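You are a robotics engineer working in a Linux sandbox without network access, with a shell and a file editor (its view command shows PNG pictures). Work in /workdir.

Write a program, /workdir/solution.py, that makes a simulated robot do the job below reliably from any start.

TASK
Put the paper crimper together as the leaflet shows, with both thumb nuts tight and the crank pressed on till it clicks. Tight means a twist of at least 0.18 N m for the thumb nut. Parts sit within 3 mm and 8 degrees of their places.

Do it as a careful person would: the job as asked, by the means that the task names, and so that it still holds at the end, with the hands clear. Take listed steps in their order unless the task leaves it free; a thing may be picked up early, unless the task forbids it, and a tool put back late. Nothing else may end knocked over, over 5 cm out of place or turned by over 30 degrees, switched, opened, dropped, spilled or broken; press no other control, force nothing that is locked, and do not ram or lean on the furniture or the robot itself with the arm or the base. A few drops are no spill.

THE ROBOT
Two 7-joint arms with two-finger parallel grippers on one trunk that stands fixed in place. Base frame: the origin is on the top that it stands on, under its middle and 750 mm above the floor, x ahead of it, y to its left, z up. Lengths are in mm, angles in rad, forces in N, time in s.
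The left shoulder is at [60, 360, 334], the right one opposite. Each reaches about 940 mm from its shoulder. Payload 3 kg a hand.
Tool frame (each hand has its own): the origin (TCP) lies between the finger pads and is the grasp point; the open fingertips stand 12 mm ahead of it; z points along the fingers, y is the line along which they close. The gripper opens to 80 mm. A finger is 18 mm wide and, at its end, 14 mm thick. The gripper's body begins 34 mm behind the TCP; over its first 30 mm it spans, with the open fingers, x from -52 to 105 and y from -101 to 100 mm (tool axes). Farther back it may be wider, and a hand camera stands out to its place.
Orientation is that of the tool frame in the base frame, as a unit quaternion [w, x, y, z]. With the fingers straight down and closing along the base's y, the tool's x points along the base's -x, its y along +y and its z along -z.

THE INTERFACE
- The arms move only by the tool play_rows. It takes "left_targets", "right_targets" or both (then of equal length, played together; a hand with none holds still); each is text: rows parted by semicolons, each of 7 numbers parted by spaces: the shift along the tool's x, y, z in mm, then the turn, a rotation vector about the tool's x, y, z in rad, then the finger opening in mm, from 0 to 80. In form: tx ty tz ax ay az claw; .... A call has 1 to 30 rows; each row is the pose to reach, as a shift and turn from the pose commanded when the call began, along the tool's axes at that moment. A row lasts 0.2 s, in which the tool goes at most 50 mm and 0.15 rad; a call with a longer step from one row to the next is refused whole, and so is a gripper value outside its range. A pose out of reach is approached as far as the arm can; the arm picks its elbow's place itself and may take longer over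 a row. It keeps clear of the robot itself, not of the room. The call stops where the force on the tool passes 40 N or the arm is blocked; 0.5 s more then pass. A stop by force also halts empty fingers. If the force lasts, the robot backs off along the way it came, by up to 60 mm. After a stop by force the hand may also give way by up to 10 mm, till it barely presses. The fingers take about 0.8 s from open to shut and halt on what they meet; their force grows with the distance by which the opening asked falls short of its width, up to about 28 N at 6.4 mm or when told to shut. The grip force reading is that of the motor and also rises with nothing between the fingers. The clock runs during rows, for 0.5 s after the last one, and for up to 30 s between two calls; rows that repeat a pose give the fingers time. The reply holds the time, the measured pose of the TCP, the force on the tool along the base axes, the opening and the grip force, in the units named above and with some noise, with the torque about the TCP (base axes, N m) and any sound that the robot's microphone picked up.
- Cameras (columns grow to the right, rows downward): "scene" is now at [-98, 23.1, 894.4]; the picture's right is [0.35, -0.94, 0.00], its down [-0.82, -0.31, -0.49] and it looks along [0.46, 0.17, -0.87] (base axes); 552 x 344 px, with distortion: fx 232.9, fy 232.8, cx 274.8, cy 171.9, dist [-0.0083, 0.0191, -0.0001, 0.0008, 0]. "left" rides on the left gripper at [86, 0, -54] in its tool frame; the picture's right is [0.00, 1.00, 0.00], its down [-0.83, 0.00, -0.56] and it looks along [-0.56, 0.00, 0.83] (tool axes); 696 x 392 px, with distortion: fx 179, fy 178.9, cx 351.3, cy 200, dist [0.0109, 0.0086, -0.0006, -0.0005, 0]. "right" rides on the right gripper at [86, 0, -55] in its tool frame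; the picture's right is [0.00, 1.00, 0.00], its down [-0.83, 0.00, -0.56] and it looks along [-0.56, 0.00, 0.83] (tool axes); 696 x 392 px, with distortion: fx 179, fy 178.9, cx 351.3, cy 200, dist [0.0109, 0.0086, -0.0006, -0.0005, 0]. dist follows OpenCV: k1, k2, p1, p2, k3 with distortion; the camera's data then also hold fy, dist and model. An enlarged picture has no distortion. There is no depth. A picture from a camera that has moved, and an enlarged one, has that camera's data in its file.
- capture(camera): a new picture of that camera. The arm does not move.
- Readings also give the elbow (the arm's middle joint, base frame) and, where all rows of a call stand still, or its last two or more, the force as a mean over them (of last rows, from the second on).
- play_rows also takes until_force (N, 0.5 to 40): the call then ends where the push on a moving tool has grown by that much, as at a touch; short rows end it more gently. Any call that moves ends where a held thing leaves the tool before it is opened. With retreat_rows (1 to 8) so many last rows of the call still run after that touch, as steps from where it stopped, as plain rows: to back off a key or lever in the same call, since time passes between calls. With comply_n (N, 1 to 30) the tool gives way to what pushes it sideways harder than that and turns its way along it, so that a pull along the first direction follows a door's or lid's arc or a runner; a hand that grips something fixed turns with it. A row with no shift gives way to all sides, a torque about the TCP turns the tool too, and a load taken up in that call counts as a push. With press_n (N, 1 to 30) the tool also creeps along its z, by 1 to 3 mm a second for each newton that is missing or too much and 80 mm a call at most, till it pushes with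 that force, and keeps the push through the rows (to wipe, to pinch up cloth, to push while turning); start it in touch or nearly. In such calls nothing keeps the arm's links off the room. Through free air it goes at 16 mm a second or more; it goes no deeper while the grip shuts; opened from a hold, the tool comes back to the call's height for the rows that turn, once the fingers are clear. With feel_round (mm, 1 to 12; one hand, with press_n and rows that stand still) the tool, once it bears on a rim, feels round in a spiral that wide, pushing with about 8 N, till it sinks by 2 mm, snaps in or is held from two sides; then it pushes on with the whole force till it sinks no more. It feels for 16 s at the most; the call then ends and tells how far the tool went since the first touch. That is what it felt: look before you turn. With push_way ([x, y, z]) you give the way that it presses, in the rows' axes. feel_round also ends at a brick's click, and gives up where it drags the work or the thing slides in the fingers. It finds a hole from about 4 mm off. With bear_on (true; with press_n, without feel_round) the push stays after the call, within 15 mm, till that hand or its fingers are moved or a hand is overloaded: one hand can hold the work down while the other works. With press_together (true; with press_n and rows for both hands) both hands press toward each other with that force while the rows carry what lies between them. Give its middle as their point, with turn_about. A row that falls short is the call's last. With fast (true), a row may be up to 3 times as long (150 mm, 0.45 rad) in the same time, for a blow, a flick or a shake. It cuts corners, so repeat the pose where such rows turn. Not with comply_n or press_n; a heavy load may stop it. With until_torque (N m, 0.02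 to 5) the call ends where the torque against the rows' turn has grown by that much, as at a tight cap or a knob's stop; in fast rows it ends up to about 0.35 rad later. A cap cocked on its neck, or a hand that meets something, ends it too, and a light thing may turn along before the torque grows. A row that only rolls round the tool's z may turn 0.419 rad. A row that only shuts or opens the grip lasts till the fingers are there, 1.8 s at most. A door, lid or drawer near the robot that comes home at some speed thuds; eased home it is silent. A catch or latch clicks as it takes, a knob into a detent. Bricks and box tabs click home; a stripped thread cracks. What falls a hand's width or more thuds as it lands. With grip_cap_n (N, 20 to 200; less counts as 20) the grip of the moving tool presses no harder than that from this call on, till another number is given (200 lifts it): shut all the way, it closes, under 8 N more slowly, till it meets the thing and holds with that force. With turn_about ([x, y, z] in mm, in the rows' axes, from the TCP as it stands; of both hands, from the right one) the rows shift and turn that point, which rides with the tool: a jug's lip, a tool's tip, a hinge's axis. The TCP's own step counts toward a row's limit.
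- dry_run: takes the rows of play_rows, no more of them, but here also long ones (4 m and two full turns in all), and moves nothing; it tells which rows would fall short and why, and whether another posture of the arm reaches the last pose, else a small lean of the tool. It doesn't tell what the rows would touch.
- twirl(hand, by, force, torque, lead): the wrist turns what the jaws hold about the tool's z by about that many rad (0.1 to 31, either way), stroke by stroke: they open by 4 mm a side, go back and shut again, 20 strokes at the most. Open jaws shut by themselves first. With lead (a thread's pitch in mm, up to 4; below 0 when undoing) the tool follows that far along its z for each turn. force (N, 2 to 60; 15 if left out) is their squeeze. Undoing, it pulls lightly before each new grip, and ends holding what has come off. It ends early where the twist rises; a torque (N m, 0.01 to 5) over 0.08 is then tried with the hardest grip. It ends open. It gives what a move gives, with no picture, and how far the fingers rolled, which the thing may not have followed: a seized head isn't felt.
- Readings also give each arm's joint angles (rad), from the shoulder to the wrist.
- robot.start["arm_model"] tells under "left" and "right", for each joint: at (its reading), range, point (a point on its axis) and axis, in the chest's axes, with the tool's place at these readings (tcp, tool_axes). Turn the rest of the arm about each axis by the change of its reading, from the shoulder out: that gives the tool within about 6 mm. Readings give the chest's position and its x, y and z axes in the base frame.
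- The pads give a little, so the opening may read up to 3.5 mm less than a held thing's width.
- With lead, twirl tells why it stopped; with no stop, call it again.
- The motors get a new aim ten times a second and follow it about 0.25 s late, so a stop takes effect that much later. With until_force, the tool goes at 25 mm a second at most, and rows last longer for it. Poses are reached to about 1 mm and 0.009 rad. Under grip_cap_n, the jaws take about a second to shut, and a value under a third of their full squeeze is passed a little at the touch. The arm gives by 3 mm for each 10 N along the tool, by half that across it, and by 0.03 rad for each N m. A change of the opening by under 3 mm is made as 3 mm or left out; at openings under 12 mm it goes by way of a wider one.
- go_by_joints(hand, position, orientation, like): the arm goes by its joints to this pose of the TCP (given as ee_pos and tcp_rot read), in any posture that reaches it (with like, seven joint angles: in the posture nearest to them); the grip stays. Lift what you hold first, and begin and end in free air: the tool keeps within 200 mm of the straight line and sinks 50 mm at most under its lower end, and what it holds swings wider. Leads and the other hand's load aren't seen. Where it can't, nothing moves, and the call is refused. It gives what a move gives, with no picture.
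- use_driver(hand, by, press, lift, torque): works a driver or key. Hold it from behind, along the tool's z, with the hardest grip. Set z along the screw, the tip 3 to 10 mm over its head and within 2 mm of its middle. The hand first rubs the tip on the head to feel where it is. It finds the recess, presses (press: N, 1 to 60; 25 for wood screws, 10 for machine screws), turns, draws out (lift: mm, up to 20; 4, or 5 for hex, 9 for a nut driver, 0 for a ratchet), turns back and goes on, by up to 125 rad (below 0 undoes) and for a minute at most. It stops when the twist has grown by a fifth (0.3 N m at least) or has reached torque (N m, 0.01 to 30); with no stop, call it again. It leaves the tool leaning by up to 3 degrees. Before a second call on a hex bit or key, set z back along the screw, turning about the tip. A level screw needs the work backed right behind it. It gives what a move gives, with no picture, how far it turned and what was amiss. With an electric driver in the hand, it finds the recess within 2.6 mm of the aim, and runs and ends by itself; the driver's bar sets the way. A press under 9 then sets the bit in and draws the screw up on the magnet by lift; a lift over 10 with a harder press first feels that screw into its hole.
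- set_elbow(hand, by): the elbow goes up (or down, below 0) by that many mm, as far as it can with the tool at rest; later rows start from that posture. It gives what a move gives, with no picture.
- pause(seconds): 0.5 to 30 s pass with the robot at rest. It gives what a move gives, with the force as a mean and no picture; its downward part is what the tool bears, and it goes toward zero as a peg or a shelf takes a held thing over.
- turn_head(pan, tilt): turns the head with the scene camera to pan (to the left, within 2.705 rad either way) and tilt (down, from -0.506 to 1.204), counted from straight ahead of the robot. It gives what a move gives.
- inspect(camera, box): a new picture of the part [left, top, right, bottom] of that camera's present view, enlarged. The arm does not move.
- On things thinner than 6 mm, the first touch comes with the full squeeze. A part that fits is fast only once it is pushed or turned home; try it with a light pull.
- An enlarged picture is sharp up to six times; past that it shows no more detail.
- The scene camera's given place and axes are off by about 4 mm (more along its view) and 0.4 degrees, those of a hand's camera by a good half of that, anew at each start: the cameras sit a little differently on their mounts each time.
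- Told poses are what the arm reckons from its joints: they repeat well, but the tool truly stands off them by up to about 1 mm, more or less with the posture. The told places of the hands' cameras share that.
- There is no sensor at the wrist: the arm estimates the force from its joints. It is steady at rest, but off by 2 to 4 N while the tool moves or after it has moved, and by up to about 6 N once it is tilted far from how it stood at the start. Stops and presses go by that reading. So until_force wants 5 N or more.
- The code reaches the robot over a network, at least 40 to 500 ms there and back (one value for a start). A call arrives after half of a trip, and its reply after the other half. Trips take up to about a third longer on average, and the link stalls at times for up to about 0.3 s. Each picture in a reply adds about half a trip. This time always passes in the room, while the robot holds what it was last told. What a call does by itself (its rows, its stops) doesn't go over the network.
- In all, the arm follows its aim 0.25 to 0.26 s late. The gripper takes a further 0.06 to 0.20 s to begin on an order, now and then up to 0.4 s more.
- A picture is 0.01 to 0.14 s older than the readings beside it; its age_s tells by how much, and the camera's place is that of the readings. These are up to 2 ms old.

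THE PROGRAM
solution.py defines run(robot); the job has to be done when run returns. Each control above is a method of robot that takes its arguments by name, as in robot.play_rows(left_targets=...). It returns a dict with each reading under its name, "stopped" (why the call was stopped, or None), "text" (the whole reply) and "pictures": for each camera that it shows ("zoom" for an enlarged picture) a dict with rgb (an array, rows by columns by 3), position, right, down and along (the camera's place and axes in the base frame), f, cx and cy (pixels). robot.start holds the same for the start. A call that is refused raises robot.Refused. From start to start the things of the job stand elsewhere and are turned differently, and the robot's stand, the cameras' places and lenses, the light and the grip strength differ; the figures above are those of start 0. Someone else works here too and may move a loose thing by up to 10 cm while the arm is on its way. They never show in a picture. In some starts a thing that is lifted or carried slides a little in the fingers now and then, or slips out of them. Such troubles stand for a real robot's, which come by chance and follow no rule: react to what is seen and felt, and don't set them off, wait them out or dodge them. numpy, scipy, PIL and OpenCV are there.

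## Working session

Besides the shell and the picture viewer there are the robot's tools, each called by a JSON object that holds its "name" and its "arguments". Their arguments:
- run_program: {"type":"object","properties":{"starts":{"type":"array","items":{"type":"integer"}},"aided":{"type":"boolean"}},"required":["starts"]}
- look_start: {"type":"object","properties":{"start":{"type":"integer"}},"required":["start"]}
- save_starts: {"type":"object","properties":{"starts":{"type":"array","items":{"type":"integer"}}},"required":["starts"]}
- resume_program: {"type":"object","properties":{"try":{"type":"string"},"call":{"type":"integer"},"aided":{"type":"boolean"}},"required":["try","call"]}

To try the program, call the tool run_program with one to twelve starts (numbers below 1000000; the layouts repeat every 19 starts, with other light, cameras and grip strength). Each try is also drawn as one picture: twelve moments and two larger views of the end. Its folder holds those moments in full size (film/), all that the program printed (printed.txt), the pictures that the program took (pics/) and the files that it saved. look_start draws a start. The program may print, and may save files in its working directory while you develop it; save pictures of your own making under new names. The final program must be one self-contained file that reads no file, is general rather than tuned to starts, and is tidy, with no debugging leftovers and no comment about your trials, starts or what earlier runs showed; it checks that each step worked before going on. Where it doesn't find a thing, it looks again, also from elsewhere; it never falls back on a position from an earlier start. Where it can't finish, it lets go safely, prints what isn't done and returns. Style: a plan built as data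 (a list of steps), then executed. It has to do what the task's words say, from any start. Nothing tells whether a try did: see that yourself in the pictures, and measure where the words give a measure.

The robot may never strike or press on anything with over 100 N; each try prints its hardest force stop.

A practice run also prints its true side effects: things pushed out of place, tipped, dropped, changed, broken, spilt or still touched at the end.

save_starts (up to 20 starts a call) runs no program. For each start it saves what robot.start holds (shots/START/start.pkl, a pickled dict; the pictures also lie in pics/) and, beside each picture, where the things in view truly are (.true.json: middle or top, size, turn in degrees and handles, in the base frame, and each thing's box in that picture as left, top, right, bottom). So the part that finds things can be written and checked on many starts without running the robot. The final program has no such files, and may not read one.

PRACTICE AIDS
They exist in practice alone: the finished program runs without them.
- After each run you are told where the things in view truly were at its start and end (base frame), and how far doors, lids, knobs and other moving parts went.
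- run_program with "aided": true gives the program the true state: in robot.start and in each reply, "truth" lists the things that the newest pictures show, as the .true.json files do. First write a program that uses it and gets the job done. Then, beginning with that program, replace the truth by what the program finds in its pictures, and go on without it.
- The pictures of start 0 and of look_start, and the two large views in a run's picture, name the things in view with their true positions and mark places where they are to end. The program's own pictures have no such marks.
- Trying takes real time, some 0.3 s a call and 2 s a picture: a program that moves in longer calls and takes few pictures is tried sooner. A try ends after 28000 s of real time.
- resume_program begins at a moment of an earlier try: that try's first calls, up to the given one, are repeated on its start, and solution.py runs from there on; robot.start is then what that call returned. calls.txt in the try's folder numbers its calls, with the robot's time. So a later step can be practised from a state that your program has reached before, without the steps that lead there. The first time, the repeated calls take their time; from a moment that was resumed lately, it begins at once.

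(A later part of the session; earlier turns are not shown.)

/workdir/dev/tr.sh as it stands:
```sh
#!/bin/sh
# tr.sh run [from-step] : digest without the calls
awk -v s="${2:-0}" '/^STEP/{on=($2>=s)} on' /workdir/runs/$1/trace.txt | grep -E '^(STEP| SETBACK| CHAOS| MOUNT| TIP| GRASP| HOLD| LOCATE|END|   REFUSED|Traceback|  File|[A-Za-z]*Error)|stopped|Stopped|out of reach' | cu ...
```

```bash
cd /workdir && sh dev/tr.sh 038_start19 10 200 | head -40; grep -n -A16 "CHAOS unseen" runs/038_start19/trace.txt | grep -E "CHAOS|STOCK" | head; for r in runs/038_*; do echo $r; grep -E "CHAOS unseen|STOCK" $r/trace.txt | awk '/unseen/{u=$0; n=0; printf "%s ::", $0; next} u&&n<2{n++; printf " %s", $0; if ($0 ~ /missing \[\]/ || n==2) {print ""; u=""}}' | cut -c1-220; done
```

```text
STEP 10 second thumb nut on its post call 497 t 764.2
 GRASP thumb nut ('right', 'grip', [5], 'w', 27, 'cant', 0, 'cost 1.5', 'direct', True, '[329.44 -37.57  25.44]', '[ 0.15 -0.22 -0.96]') 0.8s
 LOCATE o056_thumb_nut True [330.94 -40.59   4.48] lean 0.0 yaw -0.0 moved [ 3.85 -3.61 -5.16] sup 0.74 mid [330.9 -40.6  11.5] TRUE [332.0, -41.0, 13.0] yaw 94.0 tilt 0  0.4s
 GRASP thumb nut ('right', 'grip', [1], 'w', 27, 'cant', 0, 'cost 1.2', 'direct', True, '[329.3  -38.95  22.53]', '[ 0.22 -0.22 -0.95]') 0.8s
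   513 t787 go_b like=[1.1, 0.19, 0.0, 2.42, 0.02, 0.85, 0.03] positio=[253.29, 21.13, 117.62] -> r [304.4, -14.5, 117.3] F [2.0, -0.2, -1.6] Tz -0.04 w 0.0 ['heard: thud', 'stopped (right hand): the 
 SETBACK the thumb nut is no longer in the hand
 GRASP thumb nut ('left', 'grip', [2], 'w', 27, 'cant', 0, 'cost 2.2', 'direct', True, '[310.26   2.78  19.98]', '[-0.35 -0.01 -0.94]') 0.7s
 LOCATE o058_thumb_nut True [304.09   3.91   3.92] lean 39.0 yaw 168.1 moved [ 2.3   0.56 -0.69] sup 0.62 mid [308.4   3.    9.4] TRUE [311.0, 2.0, 14.0] yaw -40.0 tilt 141  0.5s
 GRASP thumb nut ('left', 'grip', [2], 'w', 27, 'cant', 0, 'cost 1.6', 'direct', True, '[312.76   2.7   21.5 ]', '[-0.38 -0.   -0.93]') 0.4s
 LOCATE o059_base True [252.03  85.8    0.24] lean 0.0 yaw -88.8 moved [0.41 1.42 0.24] sup 0.60 mid [252.   85.8  38. ] TRUE [253.0, 85.0, 38.0] yaw -89.0 tilt 0  0.2s
 HOLD o060_held shift [ 0.65  0.25 -2.27] turn [-0.1  -0.14  0.85] sup 0.52 [253.13  18.8  101.71] lean 0.4 yaw 150.5 mid [253.2  18.8 108.8] TRUE [253.0, 19.0, 112.0] yaw 143.0 tilt 179
 TIP [-0.37  0.07]
 LOCATE o061_base True [252.66  85.77   0.03] lean 0.0 yaw -88.2 moved [ 0.63 -0.03  0.03] sup 0.57 mid [252.7  85.8  37.8] TRUE [253.0, 85.0, 38.0] yaw -89.0 tilt 0  0.2s
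 LOCATE o062_thumb_nut True [252.43  21.06  58.27] lean 0.0 yaw 149.8 moved [ -2.21   0.25 -12.46] sup 0.56 mid [252.4  21.1  65.3] TRUE [253.0, 21.0, 70.0] yaw 144.0 tilt 180 onbase [64.68 -2.21 58.2
 GRASP thumb nut ('left', 'grip', [0], 'w', 27, 'cant', 0, 'cost 1.9', 'direct', True, '[252.43  21.06  75.27]', '[ 0.  0. -1.]') 1.5s
 LOCATE o063_thumb_nut True [253.55  21.11  57.74] lean 2.7 yaw 19.5 moved [ 1.11  0.05 -0.53] sup 0.66 mid [253.2  21.   64.8] TRUE [253.0, 21.0, 70.0] yaw 144.0 tilt 180 onbase [64.66 -1.09 57.71] l
 GRASP thumb nut ('left', 'grip', [0], 'w', 27, 'cant', 0, 'cost 1.8', 'direct', True, '[252.8   20.84  74.72]', '[ 0.04  0.02 -1.  ]') 1.4s
 LOCATE o064_base True [252.37  86.13   0.31] lean 0.0 yaw -89.1 moved [-0.29  0.36  0.31] sup 0.70 mid [252.4  86.1  38.1] TRUE [253.0, 85.0, 38.0] yaw -89.0 tilt 0  0.2s
 HOLD o065_held shift [-0.67  0.02 -0.95] turn [ 0.09  1.67 -0.06] sup 0.56 [254.82  20.32 100.67] lean 1.7 yaw -72.5 mid [254.9  20.1 107.7] TRUE [255.0, 20.0, 113.0] yaw 157.0 tilt 178
 TIP [0.06 0.04]
 LOCATE o066_base True [252.31  86.1    0.2 ] lean 0.0 yaw -89.6 moved [-0.06 -0.04  0.2 ] sup 0.67 mid [252.3  86.1  38. ] TRUE [253.0, 85.0, 38.0] yaw -89.0 tilt 0  0.2s
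 LOCATE o067_thumb_nut True [254.31  21.22  58.25] lean 0.0 yaw -107.6 moved [  1.5    0.13 -12.65] sup 0.62 mid [254.3  21.2  65.3] TRUE [254.0, 21.0, 70.0] yaw 150.0 tilt 179 onbase [64.88  1.5  58.
STEP 11 second thumb nut tight call 596 t 898.5
 SETBACK the left arm finds no way
 SETBACK the left arm finds no way
 CHAOS unseen crank [272.82 -90.01  14.82]
 SETBACK the left arm finds no way
 SETBACK the left arm finds no way
 SETBACK the left arm finds no way
 SETBACK the left arm finds no way
 SETBACK the left arm finds no way
 SETBACK the left arm finds no way
END 665 965.8
172: CHAOS unseen sleeve [208.87 -28.76  25.14]
175- STOCK o022_survey missing []
448: CHAOS unseen thumb nut [328.35 -37.14  16.15]
451- STOCK o049_survey missing []
712: CHAOS unseen crank [272.82 -90.01  14.82]
715- STOCK o070_survey missing []
runs/038_start10
 CHAOS unseen crank [ 253.07 -133.44   14.95] ::  STOCK o038_survey missing ['bridge']  STOCK o039_survey missing ['bridge']
runs/038_start11
runs/038_start13
runs/038_start14
runs/038_start18
 CHAOS unseen bridge [351.48 218.34  21.76] ::  STOCK o014_survey missing []
 CHAOS unseen bridge [351.48 218.34  21.76] ::  STOCK o036_survey missing []
runs/038_start19
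 CHAOS unseen sleeve [208.87 -28.76  25.14] ::  STOCK o022_survey missing []
 CHAOS unseen thumb nut [328.35 -37.14  16.15] ::  STOCK o049_survey missing []
 CHAOS unseen crank [272.82 -90.01  14.82] ::  STOCK o070_survey missing []
runs/038_start2
 CHAOS unseen idler roller [222.59 233.92  30.01] ::  STOCK o002_survey missing ['idler roller']  STOCK o003_survey missing []
runs/038_start20
runs/038_start25
runs/038_start3
 CHAOS unseen crank [ 356.53 -129.25   14.82] ::  STOCK o002_survey missing []
runs/038_start8
 CHAOS unseen sleeve [ 378.69 -271.85   25.14] ::  STOCK o002_survey missing []
runs/038_start9
 CHAOS unseen thumb nut [ 293.05 -249.23   16.12] ::  STOCK o002_survey missing []
```

```bash
cd /workdir && wc -l src/* && cat src/40_survey.py
```

```text
   65 src/10_geometry.py
  232 src/20_shapes.py
  152 src/30_vision.py
  266 src/40_survey.py
  228 src/50_arm.py
  362 src/60_plan.py
  676 src/70_job.py
 1981 total


# ---------------------------------------------------------------- finding things on the table

class Thing:
    """`rivals` are other ways in which it may lie, as changes to its pose.

    A part on the base has its pose there in `seat`, and is `placed` once seen to be right.
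    """

    def __init__(self, kind, place, shape=None):
        self.kind, self.shape, self.pose = kind, shape or SHAPES[kind], place
        self.rivals, self.seat, self.placed = [], None, False

    def __iter__(self):
        return iter((self.shape, self.pose))

    @property
    def middle(self):
        return carry(self.pose, self.shape.middle)

    @property
    def skin(self):
        return carry(self.pose, self.shape.skin)

    def neighbours(self, things, gap=50):
        return [other for other in things if other is not self and other.kind != 'leaflet'
                and norm(other.middle - self.middle) < other.shape.radius + self.shape.radius + gap]


def attitudes(tilt, azimuths=(0,), spins=(0,)):
    return [turn('z', a) @ turn('y', tilt) @ turn('z', s) for a in azimuths for s in spins]


def roller_looks(tint, coloured_from, tilt_on_shaft):
    standing = attitudes(0, np.arange(3) * TOOTH / 3) + attitudes(12, range(0, 360, 60), (0, 13))
    fallen = (attitudes(90, range(0, 360, 20), [TOOTH / 2])
              + attitudes(tilt_on_shaft, range(0, 360, 30), [TOOTH / 2]))
    return [(tint, hulls([(0, 0, 22, coloured_from, 36)]), standing),
            (tint, hulls([(0, 0, 21, 0, 36)]), fallen)]


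BOARD_LOOKS = [('wood', hulls(boxes=[(-90, 90, -100, 100, 0, 6)]), attitudes(0, range(0, 360, 4)))]

# Colours as log(red / green) and log(blue / green), counted from the table top's.
TINTS = {'table': (0, 0), 'wood': (0.22, -0.18), 'teal': (-0.37, 0.2), 'white': (-0.05, 0.13),
         'pink': (0.42, 0.22), 'brass': (0.19, -0.7)}

# For each kind, in the order of the search: its colour, the coloured pieces, the ways it may rest.
LOOKS = {
    'base': [('teal', SHAPES['base'].hulls[-1:], attitudes(0, range(0, 180, 6)))],
    'leaflet': [('print', hulls(boxes=[(-210, 210, 0, 50, 0, 0)]),
                 [turn('z', a) @ turn('x', 63) for a in range(-120, -59, 3)])],
    'fittings board': BOARD_LOOKS,
    'roller board': BOARD_LOOKS,
    'bridge': [('teal', SHAPES['bridge'].hulls, attitudes(0, range(0, 180, 6)))],
    'drive roller': roller_looks('pink', 0, 127),
    'idler roller': roller_looks('white', 33, 149),
    'crank': [('pink', SHAPES['crank'].hulls[::4],
               attitudes(90, range(0, 360, 10), (-90, 90)) + attitudes(0, range(0, 360, 20)))],
    'thumb nut': [('brass', SHAPES['thumb nut'].hulls,
                   attitudes(0) + attitudes(35, range(0, 360, 45)) + attitudes(180)
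                   + attitudes(90, range(0, 360, 45)))],
    'sleeve': [('white', hulls([(0, 0, 9, 38, 39)]), attitudes(0)),
               ('white', hulls([(0, 0, 7.5, 0, 39)]), attitudes(90, range(0, 180, 12)))],
}
INVENTORY = [*LOOKS, 'thumb nut', 'sleeve']

# Flat things that others may lie on: half their length and width, and their height.
SLABS = {'base': (82.5, 42.5, PLATE_TOP),
         'roller board': (90, 100, 6), 'fittings board': (90, 100, 6)}
CRADLE_TOP = 18                     # the bridge lies on blocks of its board
LIKELY, SURE = 0.45, 0.56           # shares of an outline that have to lie on edges
WORK_AREA = (60, 540, -440, 500)    # x from, to; y from, to
MAST_SHADOW = 110                   # nearer to the trunk, the robot hides the table
BEHIND_LEAFLET = list(product((-900, 900), (35, 400), [0]))


def floor_height(things, points, grow=0.0):
    """The height of the table top, or of a slab on it, under the points."""
    height = np.zeros(np.shape(points)[:-1])
    for thing in things:
        if thing.kind in SLABS:
            *halves, top = SLABS[thing.kind]
            over = np.abs(carry(inv(thing.pose), points)[..., :2]) < np.add(halves, grow)
            height = np.maximum(height, top * over.all(-1))
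    return height


class Survey:
    """Pictures from one place, laid flat on the table at 1 mm a pixel and sorted by colour."""

    def __init__(self, views):
        self.views, self.eye = views, views[0].pose[:3, 3]
        x0, x1, y0, y1 = WORK_AREA
        self.corner = np.array([x0, y0])
        ground = np.dstack(np.meshgrid(np.arange(x0, x1), np.arange(y0, y1), [0.0]))
        rgb, central = np.zeros(ground.shape, np.float32), np.full(ground.shape[:2], 0.495)
        for view in views:
            pixels = view.project(ground)
            outward = np.abs(pixels / view.size - 0.5).max(-1)
            better = outward < central
            rgb[better], central[better] = sample(view.rgb, pixels)[better], outward[better]
        shown = (central < 0.495) & (norm(ground, axis=2) > MAST_SHADOW)
        level = np.log(cv2.GaussianBlur(rgb, (0, 0), 0.8) + 8)
        tint = level[..., ::2] - level[..., 1:2]
        tint -= np.median(tint[shown][::7], 0)
        nearest = np.argmin([((tint - np.float32(t)) ** 2).sum(-1) for t in TINTS.values()], 0)
        self.fields = {name: np.float32(shown * (2 * (nearest == k) - 1))
                       for k, name in enumerate(TINTS)}
        self.fields['print'] = np.max([self.fields[name] for name in ('white', 'teal', 'pink')], 0)

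    def flatten(self, points):
        drop = self.eye[2] / np.maximum(self.eye[2] - points[..., 2:], 1)
        return (self.eye + (points - self.eye) * drop)[..., :2] - self.corner

    def share(self, tint, points):
        return sample(self.fields[tint], self.flatten(points)[None]).mean()

    def cover(self, thing):
        """Takes a known thing out of the search; what may lie on it stays in."""
        own = {LOOKS[thing.kind][0][0]}
        others = {*self.fields} - (set() if thing.seat is None else {'brass'})
        pieces = [carry(thing.pose, piece) for piece in thing.shape.hulls]
        if thing.kind == 'leaflet':
            pieces.append(carry(upright(thing.pose), BEHIND_LEAFLET))
        for piece in pieces:
            outline = cv2.convexHull(np.int32(self.flatten(piece).round()))
            for tint in own if thing.kind in SLABS else own | others:
                cv2.fillConvexPoly(self.fields[tint], outline, 0)
                cv2.polylines(self.fields[tint], [outline], True, 0, 3)

    def seeds(self, tint, size):
        """Places on the table behind the densest patches of a colour."""
        shrunk = cv2.resize(np.maximum(self.fields[tint], 0), None, fx=0.25, fy=0.25,
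                            interpolation=cv2.INTER_AREA)
        near, wide = (cv2.GaussianBlur(shrunk, (0, 0), size / k) for k in (14, 6))
        density = near - wide
        peaks = np.argwhere((density > 0.08) & (density == cv2.dilate(density, np.ones((5, 5)))))
        peaks = sorted(peaks, key=lambda peak: -density[tuple(peak)])
        return [np.r_[4 * peak[::-1] + 1.5 + self.corner, 0] for peak in peaks[:10]]

    def match(self, tint, pieces, T, size):
        """Slides a silhouette over its colour; gives the best match (1 at most) and that pose."""
        outlines = [self.flatten(carry(T, piece)) for piece in pieces]
        grain, roam = max(1, round(size / 55)), 12 + np.ptp(pieces[0], axis=0).max() / 2
        low = np.vstack(outlines).min(0) - 5 * grain
        extent = np.int32((np.vstack(outlines).max(0) - low) / grain + 6)
        inside = np.zeros(extent[::-1], np.uint8)
        for outline in outlines:
            corners = np.int32((outline - low) / grain * 16)
            cv2.fillConvexPoly(inside, cv2.convexHull(corners), 1, shift=4)
        rim = cv2.dilate(inside, np.ones((7, 7))) - inside
        steps = int(roam / grain)
        window = cv2.warpAffine(self.fields[tint], np.c_[np.eye(2) * grain, low - steps * grain],
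                                tuple(extent + 2 * steps), flags=cv2.WARP_INVERSE_MAP)
        stencil = np.float32(inside / inside.sum() - rim / rim.sum()) / 2
        _, score, _, at = cv2.minMaxLoc(cv2.matchTemplate(window, stencil, cv2.TM_CCORR))
        nearer = 1 - carry(T, pieces[0]).mean(0)[2] / self.eye[2]
        return score, shift(*(np.array(at) - steps) * grain * nearer) @ T

    def rest_height(self, kind, things, point):
        """How high a thing rests that is seen in line with a point just over the table."""
        for thing in things:
            if thing.kind == 'bridge' and thing.seat is not None:
                eye, behind = carry(inv(thing.pose), [self.eye, point])
                if thing.shape.hides(eye, behind[None], 0)[0]:
                    return thing.skin[:, 2].max()
        floor = floor_height(things, point, grow=2)
        return CRADLE_TOP if kind == 'bridge' and floor else floor

    def guesses(self, kind, things):
        """Lists of matches and poses, one list for each patch of the thing's colour."""
        shape = SHAPES[kind]
        for tint, pieces, rests in LOOKS[kind]:
            points = np.vstack(pieces)
            size = np.sqrt(np.prod(np.sort(np.ptp(points, axis=0))[1:]))
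            for seed in self.seeds(tint, size):
                ray, matches = (self.eye - seed) / self.eye[2], []
                for R in rests:
                    middle = carry(R, points.mean(0))
                    height = middle[2] - carry(R, shape.skin)[:, 2].min()
                    height += self.rest_height(kind, things, seed + (height + 6) * ray)
                    T = pose(seed + height * ray - middle) @ R
                    matches.append(self.match(tint, pieces, T, size))
                yield sorted(matches, key=lambda match: -match[0])

    def find(self, kind, things, like=None):
        """The likeliest thing of a kind that is not among the known ones, or None.

        One that is `like` a thing seen before has that one's shape and points roughly its way.
        """
        best, found = 0, None
        for matches in sorted(self.guesses(kind, things), key=lambda m: -m[0][0])[:3]:
            for score, T in matches[:10]:
                if score < max(0.3, matches[0][0] - 0.12):
                    break
                if like and T[:, 0] @ like.pose[:, 0] < 0:
                    T = T @ turn('z', 180)
                thing = Thing(kind, T, like.shape if like else None)
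                around = thing.neighbours(things)
                if kind in SLABS or kind == 'leaflet':
                    views, slack, reach = self.views, [4, 4, 0.1, 0.1, 0.1, 4], 6
                else:
                    views = [min(self.views, key=lambda view: np.abs(
                        view.project(thing.middle) / view.size - 0.5).max())]
                    slack, reach = [4, 4, 0.5, 5, 5, 6], 4
                thing.pose = fit(views, thing.shape, T, slack, around, reach)
                edges = support(views, *thing, around)
                if score + edges > (0.9 if like else 1) and score + 2 * edges > best:
                    thing.rivals = [inv(thing.pose) @ rival for _, rival in matches[:18]]
                    best, found = score + 2 * edges, thing
        return found

    def pinker_end(self, base):
        """+1 where the base's x axis points to the pink pin, else -1."""
        shares = [self.share('pink', carry(base, ring(x, 0, PLATE_TOP, 12)[:, :3]))
                  for x in (-PIN_X, PIN_X)]
        return 1 if shares[1] > shares[0] else -1


def upright(T):
    return pose(T[:3, 3]) @ turn('z', heading(T))


def jolts(shape, T, degrees, dice, count=30):
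    """The pose, shifted by some mm and turned about the thing's middle at random."""
    spread = np.repeat([3.5, np.radians(degrees)], 3)
    about = pose(shape.middle)
    return [T @ about @ twist(dice.normal(0, spread)) @ inv(about) for _ in range(count)]


def locate(views, thing, things):
    """Measures a thing's pose in close views from two sides; tells whether it is there.

    A part that fits none of the expected poses well is sought in any attitude.
    """
    shape, around, flat = thing.shape, thing.neighbours(things), thing.kind in SLABS
    slack = [6, 6, 0.1, 0.03, 0.03, 10] if flat else [6, 6, 2, 6, 6, 10]

    def merit(T):
        points = carry(T, shape.skin)
        sunk = (floor_height(around, points, grow=-2) - points[:, 2]).max()
        return support(views, shape, T, around) - 0.1 * max(sunk - 3.5, 0)

    def best(starts, slack):
        return max((fit(views, shape, T, slack, around, 5) for T in starts), key=merit)

    starts = [thing.pose] + [thing.pose @ rival for rival in thing.rivals if not flat]
    T = best(starts, slack)
    if merit(T) < SURE:
        T = best([T] + [near for start in starts[:4] for near in scatter(start, 9)], slack)
    dice, lead, enough = np.random.default_rng(0), T, SURE if thing.seat is None else LIKELY
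    for degrees in (8, 30, 60, 8, 90, 30, 8):
        if merit(T) < enough and not flat:
            starts = jolts(shape, lead, degrees, dice) + jolts(shape, thing.pose, degrees, dice)
            lead = best([lead] + starts, [6, 6, 6, 20, 20, 20])
            T = lead if merit(lead) >= SURE else T
    if merit(T) < LIKELY:
        return False
    if lean(T) < 2:
        T = fit(views, shape, upright(T), [2, 2, slack[2], 0.01, 0.01, 5], around, 1)
    elif thing.kind in ('sleeve', 'thumb nut'):
        T = T @ turn('z', np.degrees(np.arctan2(T[2, 1], T[2, 0])))
    thing.pose, thing.rivals = T, []
    return True
```

```bash
cd /workdir && cat src/70_job.py
```

```text
# ---------------------------------------------------------------- the job

ATTEMPTS = 4
CHANGE_OF_ARM, DETOUR = 0.25, 4.0
NUT_WIDTH, NUT_OPENING, HUB_WIDTH = 27, 36, 18
TOUCH = 10
THREAD_PITCH, NUT_SEAT, STROKE = 1.25, 62.5, 3.8
TIGHT = 0.3
CRANK_TOP, CRANK_PUSHES = 26.0, (33, 38)
MISHAPS = Setback, ValueError, IndexError    # the last two come of searches that find nothing

Grasp = namedtuple('Grasp', 'cost arm way grip tool place direct')


class Job:
    def __init__(self, robot):
        self.link = Link(robot)
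        self.scene = Camera(self.link, 'scene')
        self.arms = {side: Arm(self.link, side) for side in ('left', 'right')}
        self.base, self.loose, self.mounted = None, [], []
        self.shunned, self.detours = [], []

    # -------- what is where

    @property
    def things(self):
        return ([self.base] if self.base else []) + self.loose + self.mounted

    def group(self, thing):
        return self.loose if thing.seat is None else self.mounted

    def missing(self):
        kinds = list(INVENTORY)
        for thing in self.things:
            kinds.remove(thing.kind)
        return kinds

    def mounted_at(self, kind, x):
        there = (t for t in self.mounted if t.kind == kind and abs(t.seat[0, 3] - x) < 20)
        return next(there, None)

    def assembly(self):
        """The base, flat on the table, with all that is on it."""
        return Thing('base', upright(shift(z=-self.base.pose[2, 3]) @ self.base.pose),
                     Assembly(self.mounted))

    def place_base(self, T):
        self.base.pose = T
        for thing in self.mounted:
            thing.pose = T @ thing.seat

    def survey(self):
        """Finds the base and all that is loose: with the scene camera, then with the hands'."""
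        for arm in self.arms.values():
            self.park(arm)
        self.link.call('turn_head', pan=0.0, tilt=1.15)
        place = camera_pose(self.link.call('capture', camera='scene')['pictures']['scene'])
        patches = [rectangle(x - 110, x + 110, y - 195, y + 195, 0, 2)[:, :3]
                   for x in (200, 380) for y in (320, 30, -260)]
        former = self.assembly() if self.base else None
        self.base, self.loose = None, []
        try:
            self.take_stock([self.scene.enlarge(place, patch, 15) for patch in patches], former)
            for arm, y in zip(self.arms.values(), (-40, 40)):
                if self.missing():
                    self.travel(arm, way_to_look(self.room(arm), (260, y, 0), (), height=290))
                    self.take_stock([arm.look(patch, 15) for patch in patches], former)
            if self.base is None:
                raise Setback('the base is not to be seen')
        finally:
            if former and self.base is None:
                self.base = Thing('base', former.pose)

    def take_stock(self, views, former):
        survey = Survey(views)
        if self.base is None:
            found = survey.find('base', [], like=former)
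            if found is None:
                return
            self.base = Thing('base', found.pose)
            way = 1 if former else survey.pinker_end(found.pose)
            self.place_base(found.pose @ turn('z', 0 if way > 0 else 180))
        for thing in self.things:
            survey.cover(thing)
        for kind in self.missing():
            thing = survey.find(kind, self.things)
            if thing:
                seat = inv(self.base.pose) @ thing.pose
                if kind == 'thumb nut' and norm(np.abs(seat[:2, 3]) - (POST_X, 0)) < 10:
                    thing.seat, thing.rivals = seat, [*thing.rivals, shift(z=8)]
                self.group(thing).append(thing)
                survey.cover(thing)

    def calibrate(self, side):
        """Measures, on the bare base, how the hand's camera sits and how far the others are off."""
        arm, base = self.arms[side], self.base
        way = way_to_look(self.room(arm), base.pose[:3, 3], (75, 150), height=125)
        if not self.travel(arm, way, 70):
            raise Setback(f'the {side} arm does not get to the base')
        arm.camera.mount_error, views = np.eye(4), []
        for roll in (0, 75, 75):
            arm.move(arm.aim @ turn('z', roll))
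            views.append(arm.look(base.skin, 14))
        pad_view = arm.look(carry(arm.tool, finger_shape(70).edges[:, :3]), 6)
        pads, pad_view.screens = pad_view.screens[0], []
        surveyed = base.pose
        arm.camera.mount_error, T = fit_mount(views, surveyed, pad_view, pads)
        if support(views, BASE_CIRCLES, T) < 0.5 or support([pad_view], *pads) < 0.3:
            raise Setback(f'the {side} camera could not be calibrated')
        arm.camera.offset[2] -= T[2, 3]
        arm.aim = shift(z=-T[2, 3]) @ arm.aim
        base.pose = upright(shift(z=-T[2, 3]) @ T)
        correction = (base.pose - surveyed)[:3, 3] * [1, 1, 0]
        self.scene.offset += correction
        for thing in self.loose:
            thing.pose = pose(correction) @ thing.pose

    def glances(self, arm, points, margin):
        """Two views of the points from well apart; the hand ends where it began."""
        here = arm.aim
        changes = [turn('z', 70), turn('z', -70), turn('z', 45), turn('z', -45),
                   shift(y=55, z=-15), shift(y=-55, z=-15), shift(z=-50)]
        paths = [[here @ twist(untwist(change) / 2), here @ change] for change in changes]
        way = self.room(arm).best(paths, arm.read('width'), np.array([0, 0, 0.6, 0.6, 1, 1, 3]),
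                                  seeds=[arm.posture])
        views = []
        if way is not NO_WAY:
            arm.move(way.goal)
            views.append(arm.look(points, margin))
            arm.move(here)
        return views + [arm.look(points, margin)]

    def measure_base(self, arm):
        """Looks at the base from where the hand is, and gives those views."""
        views = self.glances(arm, np.vstack([t.skin for t in [self.base, *self.mounted]]), 6)
        whole = self.assembly()
        if not locate(views, whole, self.loose):
            raise Setback('the base is not where it was')
        self.place_base(whole.pose)
        return views

    def tip_offset(self, views, x, top):
        """How far the tip of the post or shaft at x stands from where the base's pose puts it."""
        expected = self.base.pose @ shift(x, 0, top)
        T = fit(views, TIP, expected, [1, 1, 0.5, 0.01, 0.01, 0.01], reach=1.5)
        return (T - expected)[:2, 3] * (support(views, TIP, T) > 0.5)

    def hover_near(self, thing, arms=None):
        """Brings the handiest of the arms over a thing, with its fingers out of the view."""
        for _ in range(ATTEMPTS):
            arm, way = self.easiest(lambda arm: way_to_look(self.room(arm), thing.middle, ()), arms)
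            if self.travel(arm, way, 70):
                return arm
        raise Setback(f'no hand gets near the {thing.kind}')

    def examine(self, arm, thing):
        """Measures a thing, and the loose ones that lie next to it, from close by."""
        self.hover_near(thing, [arm])
        near = [t for t in thing.neighbours(self.loose, gap=25) if t.kind not in SLABS]
        views = self.glances(arm, np.vstack([t.skin for t in [thing, *near]]), 20)
        if not locate(views, thing, self.things):
            raise Setback(f'the {thing.kind} is not where it was seen')
        for other in near:
            locate(views, other, self.things)

    def still_there(self, arm, thing):
        """Whether one more look shows a thing where it was measured."""
        view, around = arm.look(thing.skin, 12), thing.neighbours(self.things)
        T = fit([view], *thing, [4, 4, 0.1, 0.1, 0.1, 1], around)
        ray = thing.middle - view.pose[:3, 3]
        across = norm(np.cross((T - thing.pose)[:3, 3], ray)) / norm(ray)
        return across < 2.2 and support([view], thing.shape, T, around) > 0.35

    def measure_hold(self, arm):
        """Looks how the load sits in the fingers.

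        It may have slid down, now or when lifted; the crank may also swivel about its knob.
        """
        thing, axes = arm.load, arm.tool[:3, :3]
        view = arm.look(thing.skin, 10)
        view.screens.pop()
        ups = UP, thing.pose[:3, :3] @ arm.taken_from[2, :3]
        places = [pose(-slide * up) @ thing.pose for slide, up in product(range(0, 16, 3), ups)]
        if thing.kind == 'crank':
            places += [thing.pose @ shift(KNOB_X) @ turn('z', swivel) @ shift(-KNOB_X)
                       for swivel in range(-30, 31, 6)]
        starts = [pose(side * axes @ (2, 0, 1.5)) @ T for T, side in product(places, (0, 1, -1))]
        fits = [fit([view], thing.shape, T, [3, 0.5, 3, 1, 10, 5], reach=reach, axes=axes)
                for T, reach in product(starts, (2, 5))]
        T = max(fits, key=lambda T: support([view], thing.shape, T)
                - 0.003 * norm(untwist(inv(thing.pose) @ T) * [1, 1, 1, 0, 0, 60]))
        if support([view], thing.shape, T) < LIKELY:
            raise Setback(f'the {thing.kind} does not sit in the fingers as it should')
        thing.pose, arm.hold = T, inv(arm.tool) @ T

    # -------- getting about

    def other(self, arm):
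        return next(other for other in self.arms.values() if other is not arm)

    def room(self, arm, but=None):
        return Room(arm, self.other(arm), [t for t in self.things if t is not but], self.shunned)

    def rise(self, arm, height=CARRY_HEIGHT):
        """Lifts the fingers and their load straight up, to that height at least."""
        points = carry(arm.aim, hand_shape(round(arm.opening)).skin)
        lowest = min(points[:, 2].min(), arm.load.skin[:, 2].min() if arm.load else np.inf)
        if lowest < height - 2:
            arm.move(shift(z=height - lowest) @ arm.aim, step=25)

    def park(self, arm):
        if arm.parked:
            return
        if self.base is None:
            self.rise(arm, 330)
            aside = arm.go(folded(-0.9))
        else:
            aside = any(self.follow(arm, folded(-0.9)) for _ in range(ATTEMPTS))
        if not (aside and arm.go(PARKED)):
            raise Setback(f'the {arm.side} arm cannot be parked')

    def follow(self, arm, posture, goal=None):
        """Takes a clear route to a posture, and tells whether the arm got there.

        An arm that gets stuck beside the other one is drawn back toward the middle of the table.
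        """
        vias = self.room(arm).route(arm.posture, posture, arm.read('width'))
        if vias is not None and all(map(arm.go, vias)) and arm.go(posture, goal):
            return True
        self.rise(arm)
        inward = (320 - arm.aim[0, 3], -arm.aim[1, 3], 0)
        arm.move(pose(np.clip(inward, -80, 80)) @ arm.aim, step=5, until_force=TOUCH)
        return False

    def travel(self, arm, way, opening=None):
        """Takes the arm to where a way is entered; a way that it cannot get to is shunned."""
        if way is NO_WAY:
            raise Setback(f'the {arm.side} arm finds no way')
        self.park(self.other(arm))
        if arm.parked:
            arm.go(folded(-0.6))
        if opening is not None and abs(opening - arm.opening) > 2:
            arm.set_fingers(opening)
        self.shunned.append((arm.side, way.goal))
        arrived = self.follow(arm, way.posture, way.goal)
        if arrived:
            self.shunned.pop()
        else:
            self.follow(arm, folded(0))
        return arrived

    def reachable(self, arm, way, goal):
        """Asks the robot itself; a way that it turns down is shunned from then on."""
        if arm.can_move(goal):
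            return True
        self.shunned.append((arm.side, way.goal))
        return False

    def easiest(self, find_way, arms=None):
        """The arm whose way is the easier one, and that way; the arm at work is preferred."""
        ways = [(arm, find_way(arm)) for arm in arms or self.arms.values()]
        return min(ways, key=lambda entry: entry[1].cost + CHANGE_OF_ARM * entry[0].parked)

    # -------- handling the parts

    def seats(self, kind, x):
        part, idler = PARTS[kind], self.mounted_at('idler roller', -PIN_X)
        phase = part.phase - (heading(idler.seat) if kind == 'drive roller' and idler else 0)
        seat = self.base.pose @ shift(x, 0, part.seat) @ turn('z', phase)
        return [seat @ spin for spin in part.spins]

    def choose_grasp(self, thing, x):
        """The grasp that suits both the picking and the seating at x best, or None.

        A grasp with which the thing cannot be seated will do for moving it to a better spot.
        """
        rooms = {arm: self.room(arm, but=thing) for arm in self.arms.values()}
        options = [(held_by.cost + CHANGE_OF_ARM * arm.parked, held_by, arm)
                   for held_by, arm in product(PARTS[thing.kind].grips, rooms)]
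        choice = None
        for cost, held_by, arm in sorted(options, key=lambda option: option[0]):
            least = choice.cost if choice else np.inf
            if cost + 0.3 > least:
                break
            way, tool, place = way_to_pick(rooms[arm], thing, held_by)
            if cost + way.cost < least:
                seating, _ = way_to_seat(rooms[arm], thing.kind, inv(held_by.tool), held_by.width,
                                         self.seats(thing.kind, x))
                hand = carry(held_by.tool, hand_shape(round(held_by.width)).skin)
                can_be_stood_up = hand[:, 2].min() > FLOOR_GAP
                detour = DETOUR * (1 if can_be_stood_up or thing.kind == 'crank' else 1.5)
                tried = sum(held_by is other for other in self.detours)
                cost += way.cost + min(seating.cost, detour) + tried
                if cost < least:
                    choice = Grasp(cost, arm, way, held_by, tool, place, seating.cost < detour)
        return choice

    def pick(self, thing, x):
        """Takes up a loose thing that is to go on the base at x, and gives the grasp."""
        seen_by = None
        for _ in range(2 * ATTEMPTS):
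            grasp = self.choose_grasp(thing, x)
            arm = grasp.arm if grasp else self.arms['right' if thing.middle[1] > 0 else 'left']
            if arm is not seen_by:
                self.examine(arm, thing)
                seen_by = arm
                continue
            if grasp is None:
                self.nudge(arm, thing, x)
                seen_by = None
                continue
            if not self.travel(arm, grasp.way, grasp.grip.width + FINGER_PLAY):
                continue
            if not self.still_there(arm, thing):
                seen_by = None
            elif self.reachable(arm, grasp.way, grasp.tool):
                self.take(thing, grasp)
                return grasp
        raise Setback(f'the {thing.kind} could not be approached')

    def close_in(self, arm, tool, free):
        """Advances along the fingers to a pose; the last mm, from `free` on, by touch."""
        arm.move(tool @ shift(z=-free))
        arm.move(tool, step=4.5, until_force=TOUCH)
< truncated lines 327-364 >
...   arm.set_fingers(arm.read('width') + FINGER_PLAY + 2)
        if arm.tool[2, 3] < CARRY_HEIGHT + 20:
            arm.move(arm.aim @ shift(z=-25), step=12)
            self.rise(arm)

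    def most_promising(self, room, paths, opening, kind, places, x):
        """The way among the paths that leaves a part best placed for going on the base at x."""
        crowding = room.crowding(np.array([carry(T, SHAPES[kind].middle) for T in places]))
        costs, judged = np.array([lean(T) for T in places]) / 30 + crowding.clip(0) / 15, set()
        for _ in range(25):
            way = room.best(paths, opening, costs)
            if way is NO_WAY or x is None or way.index in judged:
                break
            judged.add(way.index)
            then = self.choose_grasp(Thing(kind, places[way.index]), x)
            costs[way.index] += then.cost if then else 30
            if then and then.direct and then.cost < DETOUR:
                break
        return way

    def nudge(self, arm, thing, x):
        """Pushes a thing that no grasp reaches to a freer place."""
        room, nearest = self.room(arm, but=thing), min(thing.middle[0], MAST_SHADOW) - 1
        free = [(path, places[-1]) for path, places in shoves(self.room(arm), thing)
                if all(room.fits(thing.shape, T) for T in places)
                and carry(places[-1], thing.shape.middle)[0] > nearest]
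        if not free:
            raise Setback(f'no grasp reaches the {thing.kind}')
        paths, places = zip(*free)
        self.group(thing).remove(thing)
        way = self.most_promising(room, paths, 0, thing.kind, places, x)
        self.group(thing).append(thing)
        if self.travel(arm, way, 0):
            end, _, start, *_ = paths[way.index]
            if arm.move(start, step=4.5, until_force=TOUCH):
                arm.move(end, step=4, until_force=TOUCH)
                thing.pose = places[way.index]
                arm.move(pose(0.1 * (start - end)[:3, 3]) @ arm.aim)
            self.rise(arm)

    def set_aside(self, arm, x=None):
        """Puts the load on a free spot, if it can on one from which it will go on the base at x."""
        self.rise(arm)
        thing, room = arm.load, self.room(arm)
        across = np.r_[0, 0, 0, inv(arm.hold)[:3, 1]]
        tilted = [twist(np.radians(tilt) * across) for tilt in PARTS[thing.kind].tilts]
        rests = resting_places(room, thing, tilted + [arm.taken_from])
        if not rests:
            raise Setback(f'there is no room to put the {thing.kind} down')
        opening = arm.read('width') + FINGER_PLAY
        releases = [room.over_floor(rest @ inv(arm.hold), opening, 6) for rest in rests]
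        paths = [[T, T @ shift(z=-25), shift(z=CARRY_HEIGHT) @ T] for T in releases]
        way = self.most_promising(room, paths, opening, thing.kind, rests, x)
        if not self.travel(arm, way):
            raise Setback(f'the {thing.kind} cannot be put down')
        rest = paths[way.index][0]
        arm.move(shift(z=25) @ rest, step=15)
        arm.move(shift(z=-1) @ rest, step=2, until_force=TOUCH)
        self.let_go(arm)

    def lower(self, arm, release):
        """Threads the load onto its pin or post; tells whether it went on far enough to let go."""
        part = PARTS[arm.load.kind]

        def down_to(height, **options):
            arm.move(shift(z=height - release[2, 3]) @ release @ inv(arm.hold), **options)
            return arm.load.pose[2, 3] < height + 1.2

        down_to(CARRY_HEIGHT - 5)
        down_to(part.contact + 3, step=20)
        for _ in range(2):
            entry = max(part.contact - 7, release[2, 3])
            free = arm.load.pose[2, 3] < entry + 1.2 or down_to(entry, step=1.2, until_force=TOUCH)
            if free and down_to(release[2, 3], step=2.5, until_force=TOUCH):
                return True
            blocked = arm.load.pose[2, 3]
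            if blocked < part.guided:
                return True
            down, spiral = -UP @ arm.tool[:3, :3], 1 if blocked < part.contact - 4 else 2.5
            arm.play([[0] * 7] * 2, press_n=9, push_way=down.tolist(), feel_round=spiral)
            if arm.load.pose[2, 3] < max(part.guided, min(blocked - 2.5, release[2, 3] + 3.5)):
                return True
            release = shift(*(arm.load.pose - release)[:2, 3]) @ release
        return False

    def seat(self, arm, x):
        """Puts the load on the base at x; tells whether this grip got it there."""
        kind, width = arm.load.kind, arm.read('width') + 1
        for _ in range(ATTEMPTS):
            way, release = way_to_seat(self.room(arm), kind, arm.hold, width, self.seats(kind, x))
            if way is NO_WAY:
                break
            if not self.travel(arm, way):
                continue
            views = self.measure_base(arm)
            self.measure_hold(arm)
            seat = min(self.seats(kind, x), key=lambda seat: norm((seat - release)[:3, :3]))
            braced = self.mounted_at('bridge', 0)
            off = self.tip_offset(views, x, PARTS[kind].contact) if braced else (0, 0)
            way, release = way_to_seat(self.room(arm), kind, arm.hold, width, [shift(*off) @ seat])
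            if way is not NO_WAY and self.reachable(arm, way, release @ inv(arm.hold)):
                if self.lower(arm, release) or not self.comes_off(arm):
                    self.let_go(arm, seat)
                    return True
                self.rise(arm)
        return False

    def in_place(self, arm, thing, x, below=None):
        """Whether a look shows the thing on its pin or post at x, and its foot below a height.

        A thing that was seen there before is given up only after a second look.
        """
        seen_before, thing.placed = thing.placed, False
        if not locate(self.measure_base(arm), thing, self.things):
            if not seen_before:
                self.mounted.remove(thing)
            raise Setback(f'the {thing.kind} is not seen on the base')
        seat = thing.seat = inv(self.base.pose) @ thing.pose
        centred = norm(seat[:2, 3] - (x, 0)) < 2 and lean(seat) < 6
        if centred and seat[2, 3] < PARTS[thing.kind].home:
            thing.seat, thing.placed = shift(x, 0, seat[2, 3]) @ turn('z', heading(seat)), True
        return thing.placed and (below is None or seat[2, 3] < below)

    def mount(self, kind, x):
        """Sees to it that a part of a kind sits on the base at x."""
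        spares = [t for t in self.things if t.kind == kind and not t.placed]
        upright_first = min(spares, key=lambda t: lean(t.pose) > 20, default=None)
        thing = self.mounted_at(kind, x) or upright_first
        if thing is None:
            raise Setback(f'no {kind} is to be seen')
        if thing in self.mounted and not thing.placed:
            self.in_place(self.hover_near(thing), thing, x)
        if thing.placed:
            return
        for _ in range(ATTEMPTS):
            grasp = self.pick(thing, x)
            if not (grasp.direct and self.seat(grasp.arm, x)):
                self.detours.append(grasp.grip)
                self.set_aside(grasp.arm, x)
            elif self.in_place(grasp.arm, thing, x):
                return
        raise Setback(f'the {kind} does not go on')

    # -------- working on the mounted parts

    def hover_over(self, thing, x, height, opening, azimuths, rolls=()):
        """Brings a hand over a mounted thing, ready to come down to that height on it and to roll.

        Gives the arm and the tool's pose at that height, by a new look.
        """
        def find_way(arm):
            grasps = [thing.pose @ downward((0, 0, height), azimuth) for azimuth in azimuths]
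            paths = [[T @ turn('z', roll) for roll in (*rolls[::-1], 0)] + [shift(z=45) @ T]
                     for T in grasps]
            return self.room(arm, but=thing).best(paths, opening)

        for _ in range(ATTEMPTS):
            arm, way = self.easiest(find_way)
            if not self.travel(arm, way, opening):
                continue
            if not self.in_place(arm, thing, x):
                raise Setback(f'the {thing.kind} is no longer in its place')
            grasp = pose(thing.pose[:3, 3] + height * UP, way.goal[:3, :3])
            if self.reachable(arm, way, grasp):
                return arm, grasp
        raise Setback(f'the {thing.kind} is out of reach')

    def regrip(self, arm, grasp, back):
        """Opens, rolls back by an angle to the grasp, and shuts again."""
        if back:
            arm.set_fingers(NUT_OPENING)
            arm.roll(-back)
        if norm(untwist(inv(arm.aim) @ grasp) * np.repeat([1, 60], 3)) > 0.8:
            arm.move(grasp)
        if arm.set_fingers(0) < NUT_WIDTH - 4:
            raise Setback('the fingers did not close on the thumb nut')

    def tighten(self, x):
        """Screws a nut down in strokes, then turns on in small steps till it is tight."""
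        self.mount('thumb nut', x)
        nut, height = self.mounted_at('thumb nut', x), 17
        arm, grasp = self.hover_over(nut, x, height, NUT_OPENING,
                                     range(0, 360, 15), np.degrees(span(0, STROKE, 0.55))[1:])
        self.close_in(arm, grasp, 22)
        idle = arm.twist_felt
        to_go, rolled, tight, stops = nut.seat[2, 3] - NUT_SEAT, 0.0, False, 0
        for stroke in range(24):
            self.regrip(arm, grasp, rolled)
            advance = np.clip(to_go, 0, THREAD_PITCH * STROKE / (2 * np.pi))
            if stroke == 0 and to_go > 4:
                arm.roll(STROKE, advance, press_n=6)
            elif stops >= (2 if to_go > 2 else 1):
                tight, stops = self.turn_tight(arm, idle), 0
            else:
                free = arm.roll(STROKE, advance, until_torque=0.25) and to_go > -1
                stops = 0 if free else stops + 1
            if tight:
                break
            rolled = np.radians((heading(grasp) - heading(arm.tool) + 20) % 360 - 20)
            advance = THREAD_PITCH * rolled / (2 * np.pi)
            grasp, to_go = shift(z=-np.clip(to_go, 0, advance)) @ grasp, to_go - advance
        self.let_go(arm)
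        nut.rivals = [shift(z=up) for up in (4, 8)]
        nut.seat[2, 3] = NUT_SEAT
        if not self.in_place(arm, nut, x, NUT_SEAT + 1.5) or not tight:
            raise Setback('the thumb nut is not down and tight')

    def turn_tight(self, arm, idle):
        """Turns on in small steps; tells whether the nut is tight.

        It is when it holds a high twist for three steps, or till its knurl wedges the jaws apart.
        """
        twists, narrowest = [0.0, 0.0], arm.read('width')
        for _ in range(12):
            arm.roll(0.12)
            twists.append(arm.twist_felt - idle)
            narrowest = min(narrowest, arm.read('width'))
            wedged = arm.read('width') > narrowest + 0.6
            if min(twists[-3:]) > TIGHT or wedged and max(twists[-2:]) > TIGHT:
                return True
        return False

    def press_crank(self):
        """Pushes on the hub with the shut fingers till the crank clicks."""
        self.mount('crank', PIN_X)
        crank, seat = self.mounted_at('crank', PIN_X), PARTS['crank'].seat
        arm, touch = self.hover_over(crank, PIN_X, CRANK_TOP + PAD_TIP, 0, (0, 180))
        for push in CRANK_PUSHES:
            if not self.clicked():
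                arm.move(shift(z=4) @ touch, step=15)
                arm.move(shift(z=seat - crank.seat[2, 3] - 14) @ touch, step=0.8, until_force=push)
        arm.move(shift(z=45) @ touch, step=15)
        crank.rivals = [shift(z=seat - crank.seat[2, 3])]
        if not self.in_place(arm, crank, PIN_X, seat + 1.5) or not self.clicked():
            raise Setback('the crank has not clicked home')

    def clicked(self):
        return any(word in sound for sound in self.link.sounds for word in ('snap', 'click'))

    def aim_crank(self):
        """Turns the crank to where the leaflet shows it."""
        self.mount('crank', PIN_X)
        if not self.clicked():
            self.press_crank()
        crank, opening = self.mounted_at('crank', PIN_X), HUB_WIDTH + FINGER_PLAY
        for _ in range(ATTEMPTS):
            roll = wrap(heading(crank.seat) - PARTS['crank'].phase)
            if abs(roll) < 3:
                return
            roll = np.clip(roll, -100, 100)
            arm, grasp = self.hover_over(crank, PIN_X, 24, opening, (0, 180), span(0, roll, 30)[1:])
            self.close_in(arm, grasp, 22)
            arm.set_fingers(0)
            arm.move(arm.aim @ turn('z', roll), until_torque=0.6)
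            crank.seat = crank.seat @ turn('z', -roll)
            self.place_base(self.base.pose)
            self.let_go(arm)
            if not self.in_place(arm, crank, PIN_X, PARTS['crank'].seat + 1.5):
                raise Setback('the crank is no longer home')
        raise Setback('the crank does not turn')

    def clear_hands(self):
        for arm in self.arms.values():
            if arm.load:
                self.set_aside(arm)
            self.let_go(arm)
            self.park(arm)

    def persist(self, name, action, arguments):
        """Carries out a step; after a setback it clears the hands, looks again and tries anew."""
        for attempt in range(2 * ATTEMPTS):
            try:
                if attempt:
                    self.clear_hands()
                    self.survey()
                action(self, *arguments)
                return True
            except MISHAPS as setback:
                print(f'{name}: {setback}')
        return False


PLAN = [
    ('find the parts', Job.survey),
    ('calibrate the left camera', Job.calibrate, 'left'),
    ('calibrate the right camera', Job.calibrate, 'right'),
    ('idler roller on the white pin', Job.mount, 'idler roller', -PIN_X),
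    ('drive roller on the pink pin', Job.mount, 'drive roller', PIN_X),
    ('first sleeve on its post', Job.mount, 'sleeve', -POST_X),
    ('second sleeve on its post', Job.mount, 'sleeve', POST_X),
    ('bridge over the posts and shafts', Job.mount, 'bridge', 0.0),
    ('first thumb nut on its post', Job.mount, 'thumb nut', -POST_X),
    ('first thumb nut tight', Job.tighten, -POST_X),
    ('second thumb nut on its post', Job.mount, 'thumb nut', POST_X),
    ('second thumb nut tight', Job.tighten, POST_X),
    ('crank on the drive shaft', Job.mount, 'crank', PIN_X),
    ('crank pressed till it clicks', Job.press_crank),
    ('crank turned as in the leaflet', Job.aim_crank),
    ('hands clear', Job.clear_hands),
]


def run(robot):
    job = Job(robot)
    for number, (name, action, *arguments) in enumerate(PLAN):
        if not job.persist(name, action, arguments):
            try:
                job.clear_hands()
            except MISHAPS as setback:
                print(f'hands clear: {setback}')
            print('Not done:', '; '.join(step[0] for step in PLAN[number:]))
            return
    print('The paper crimper is put together.')
```

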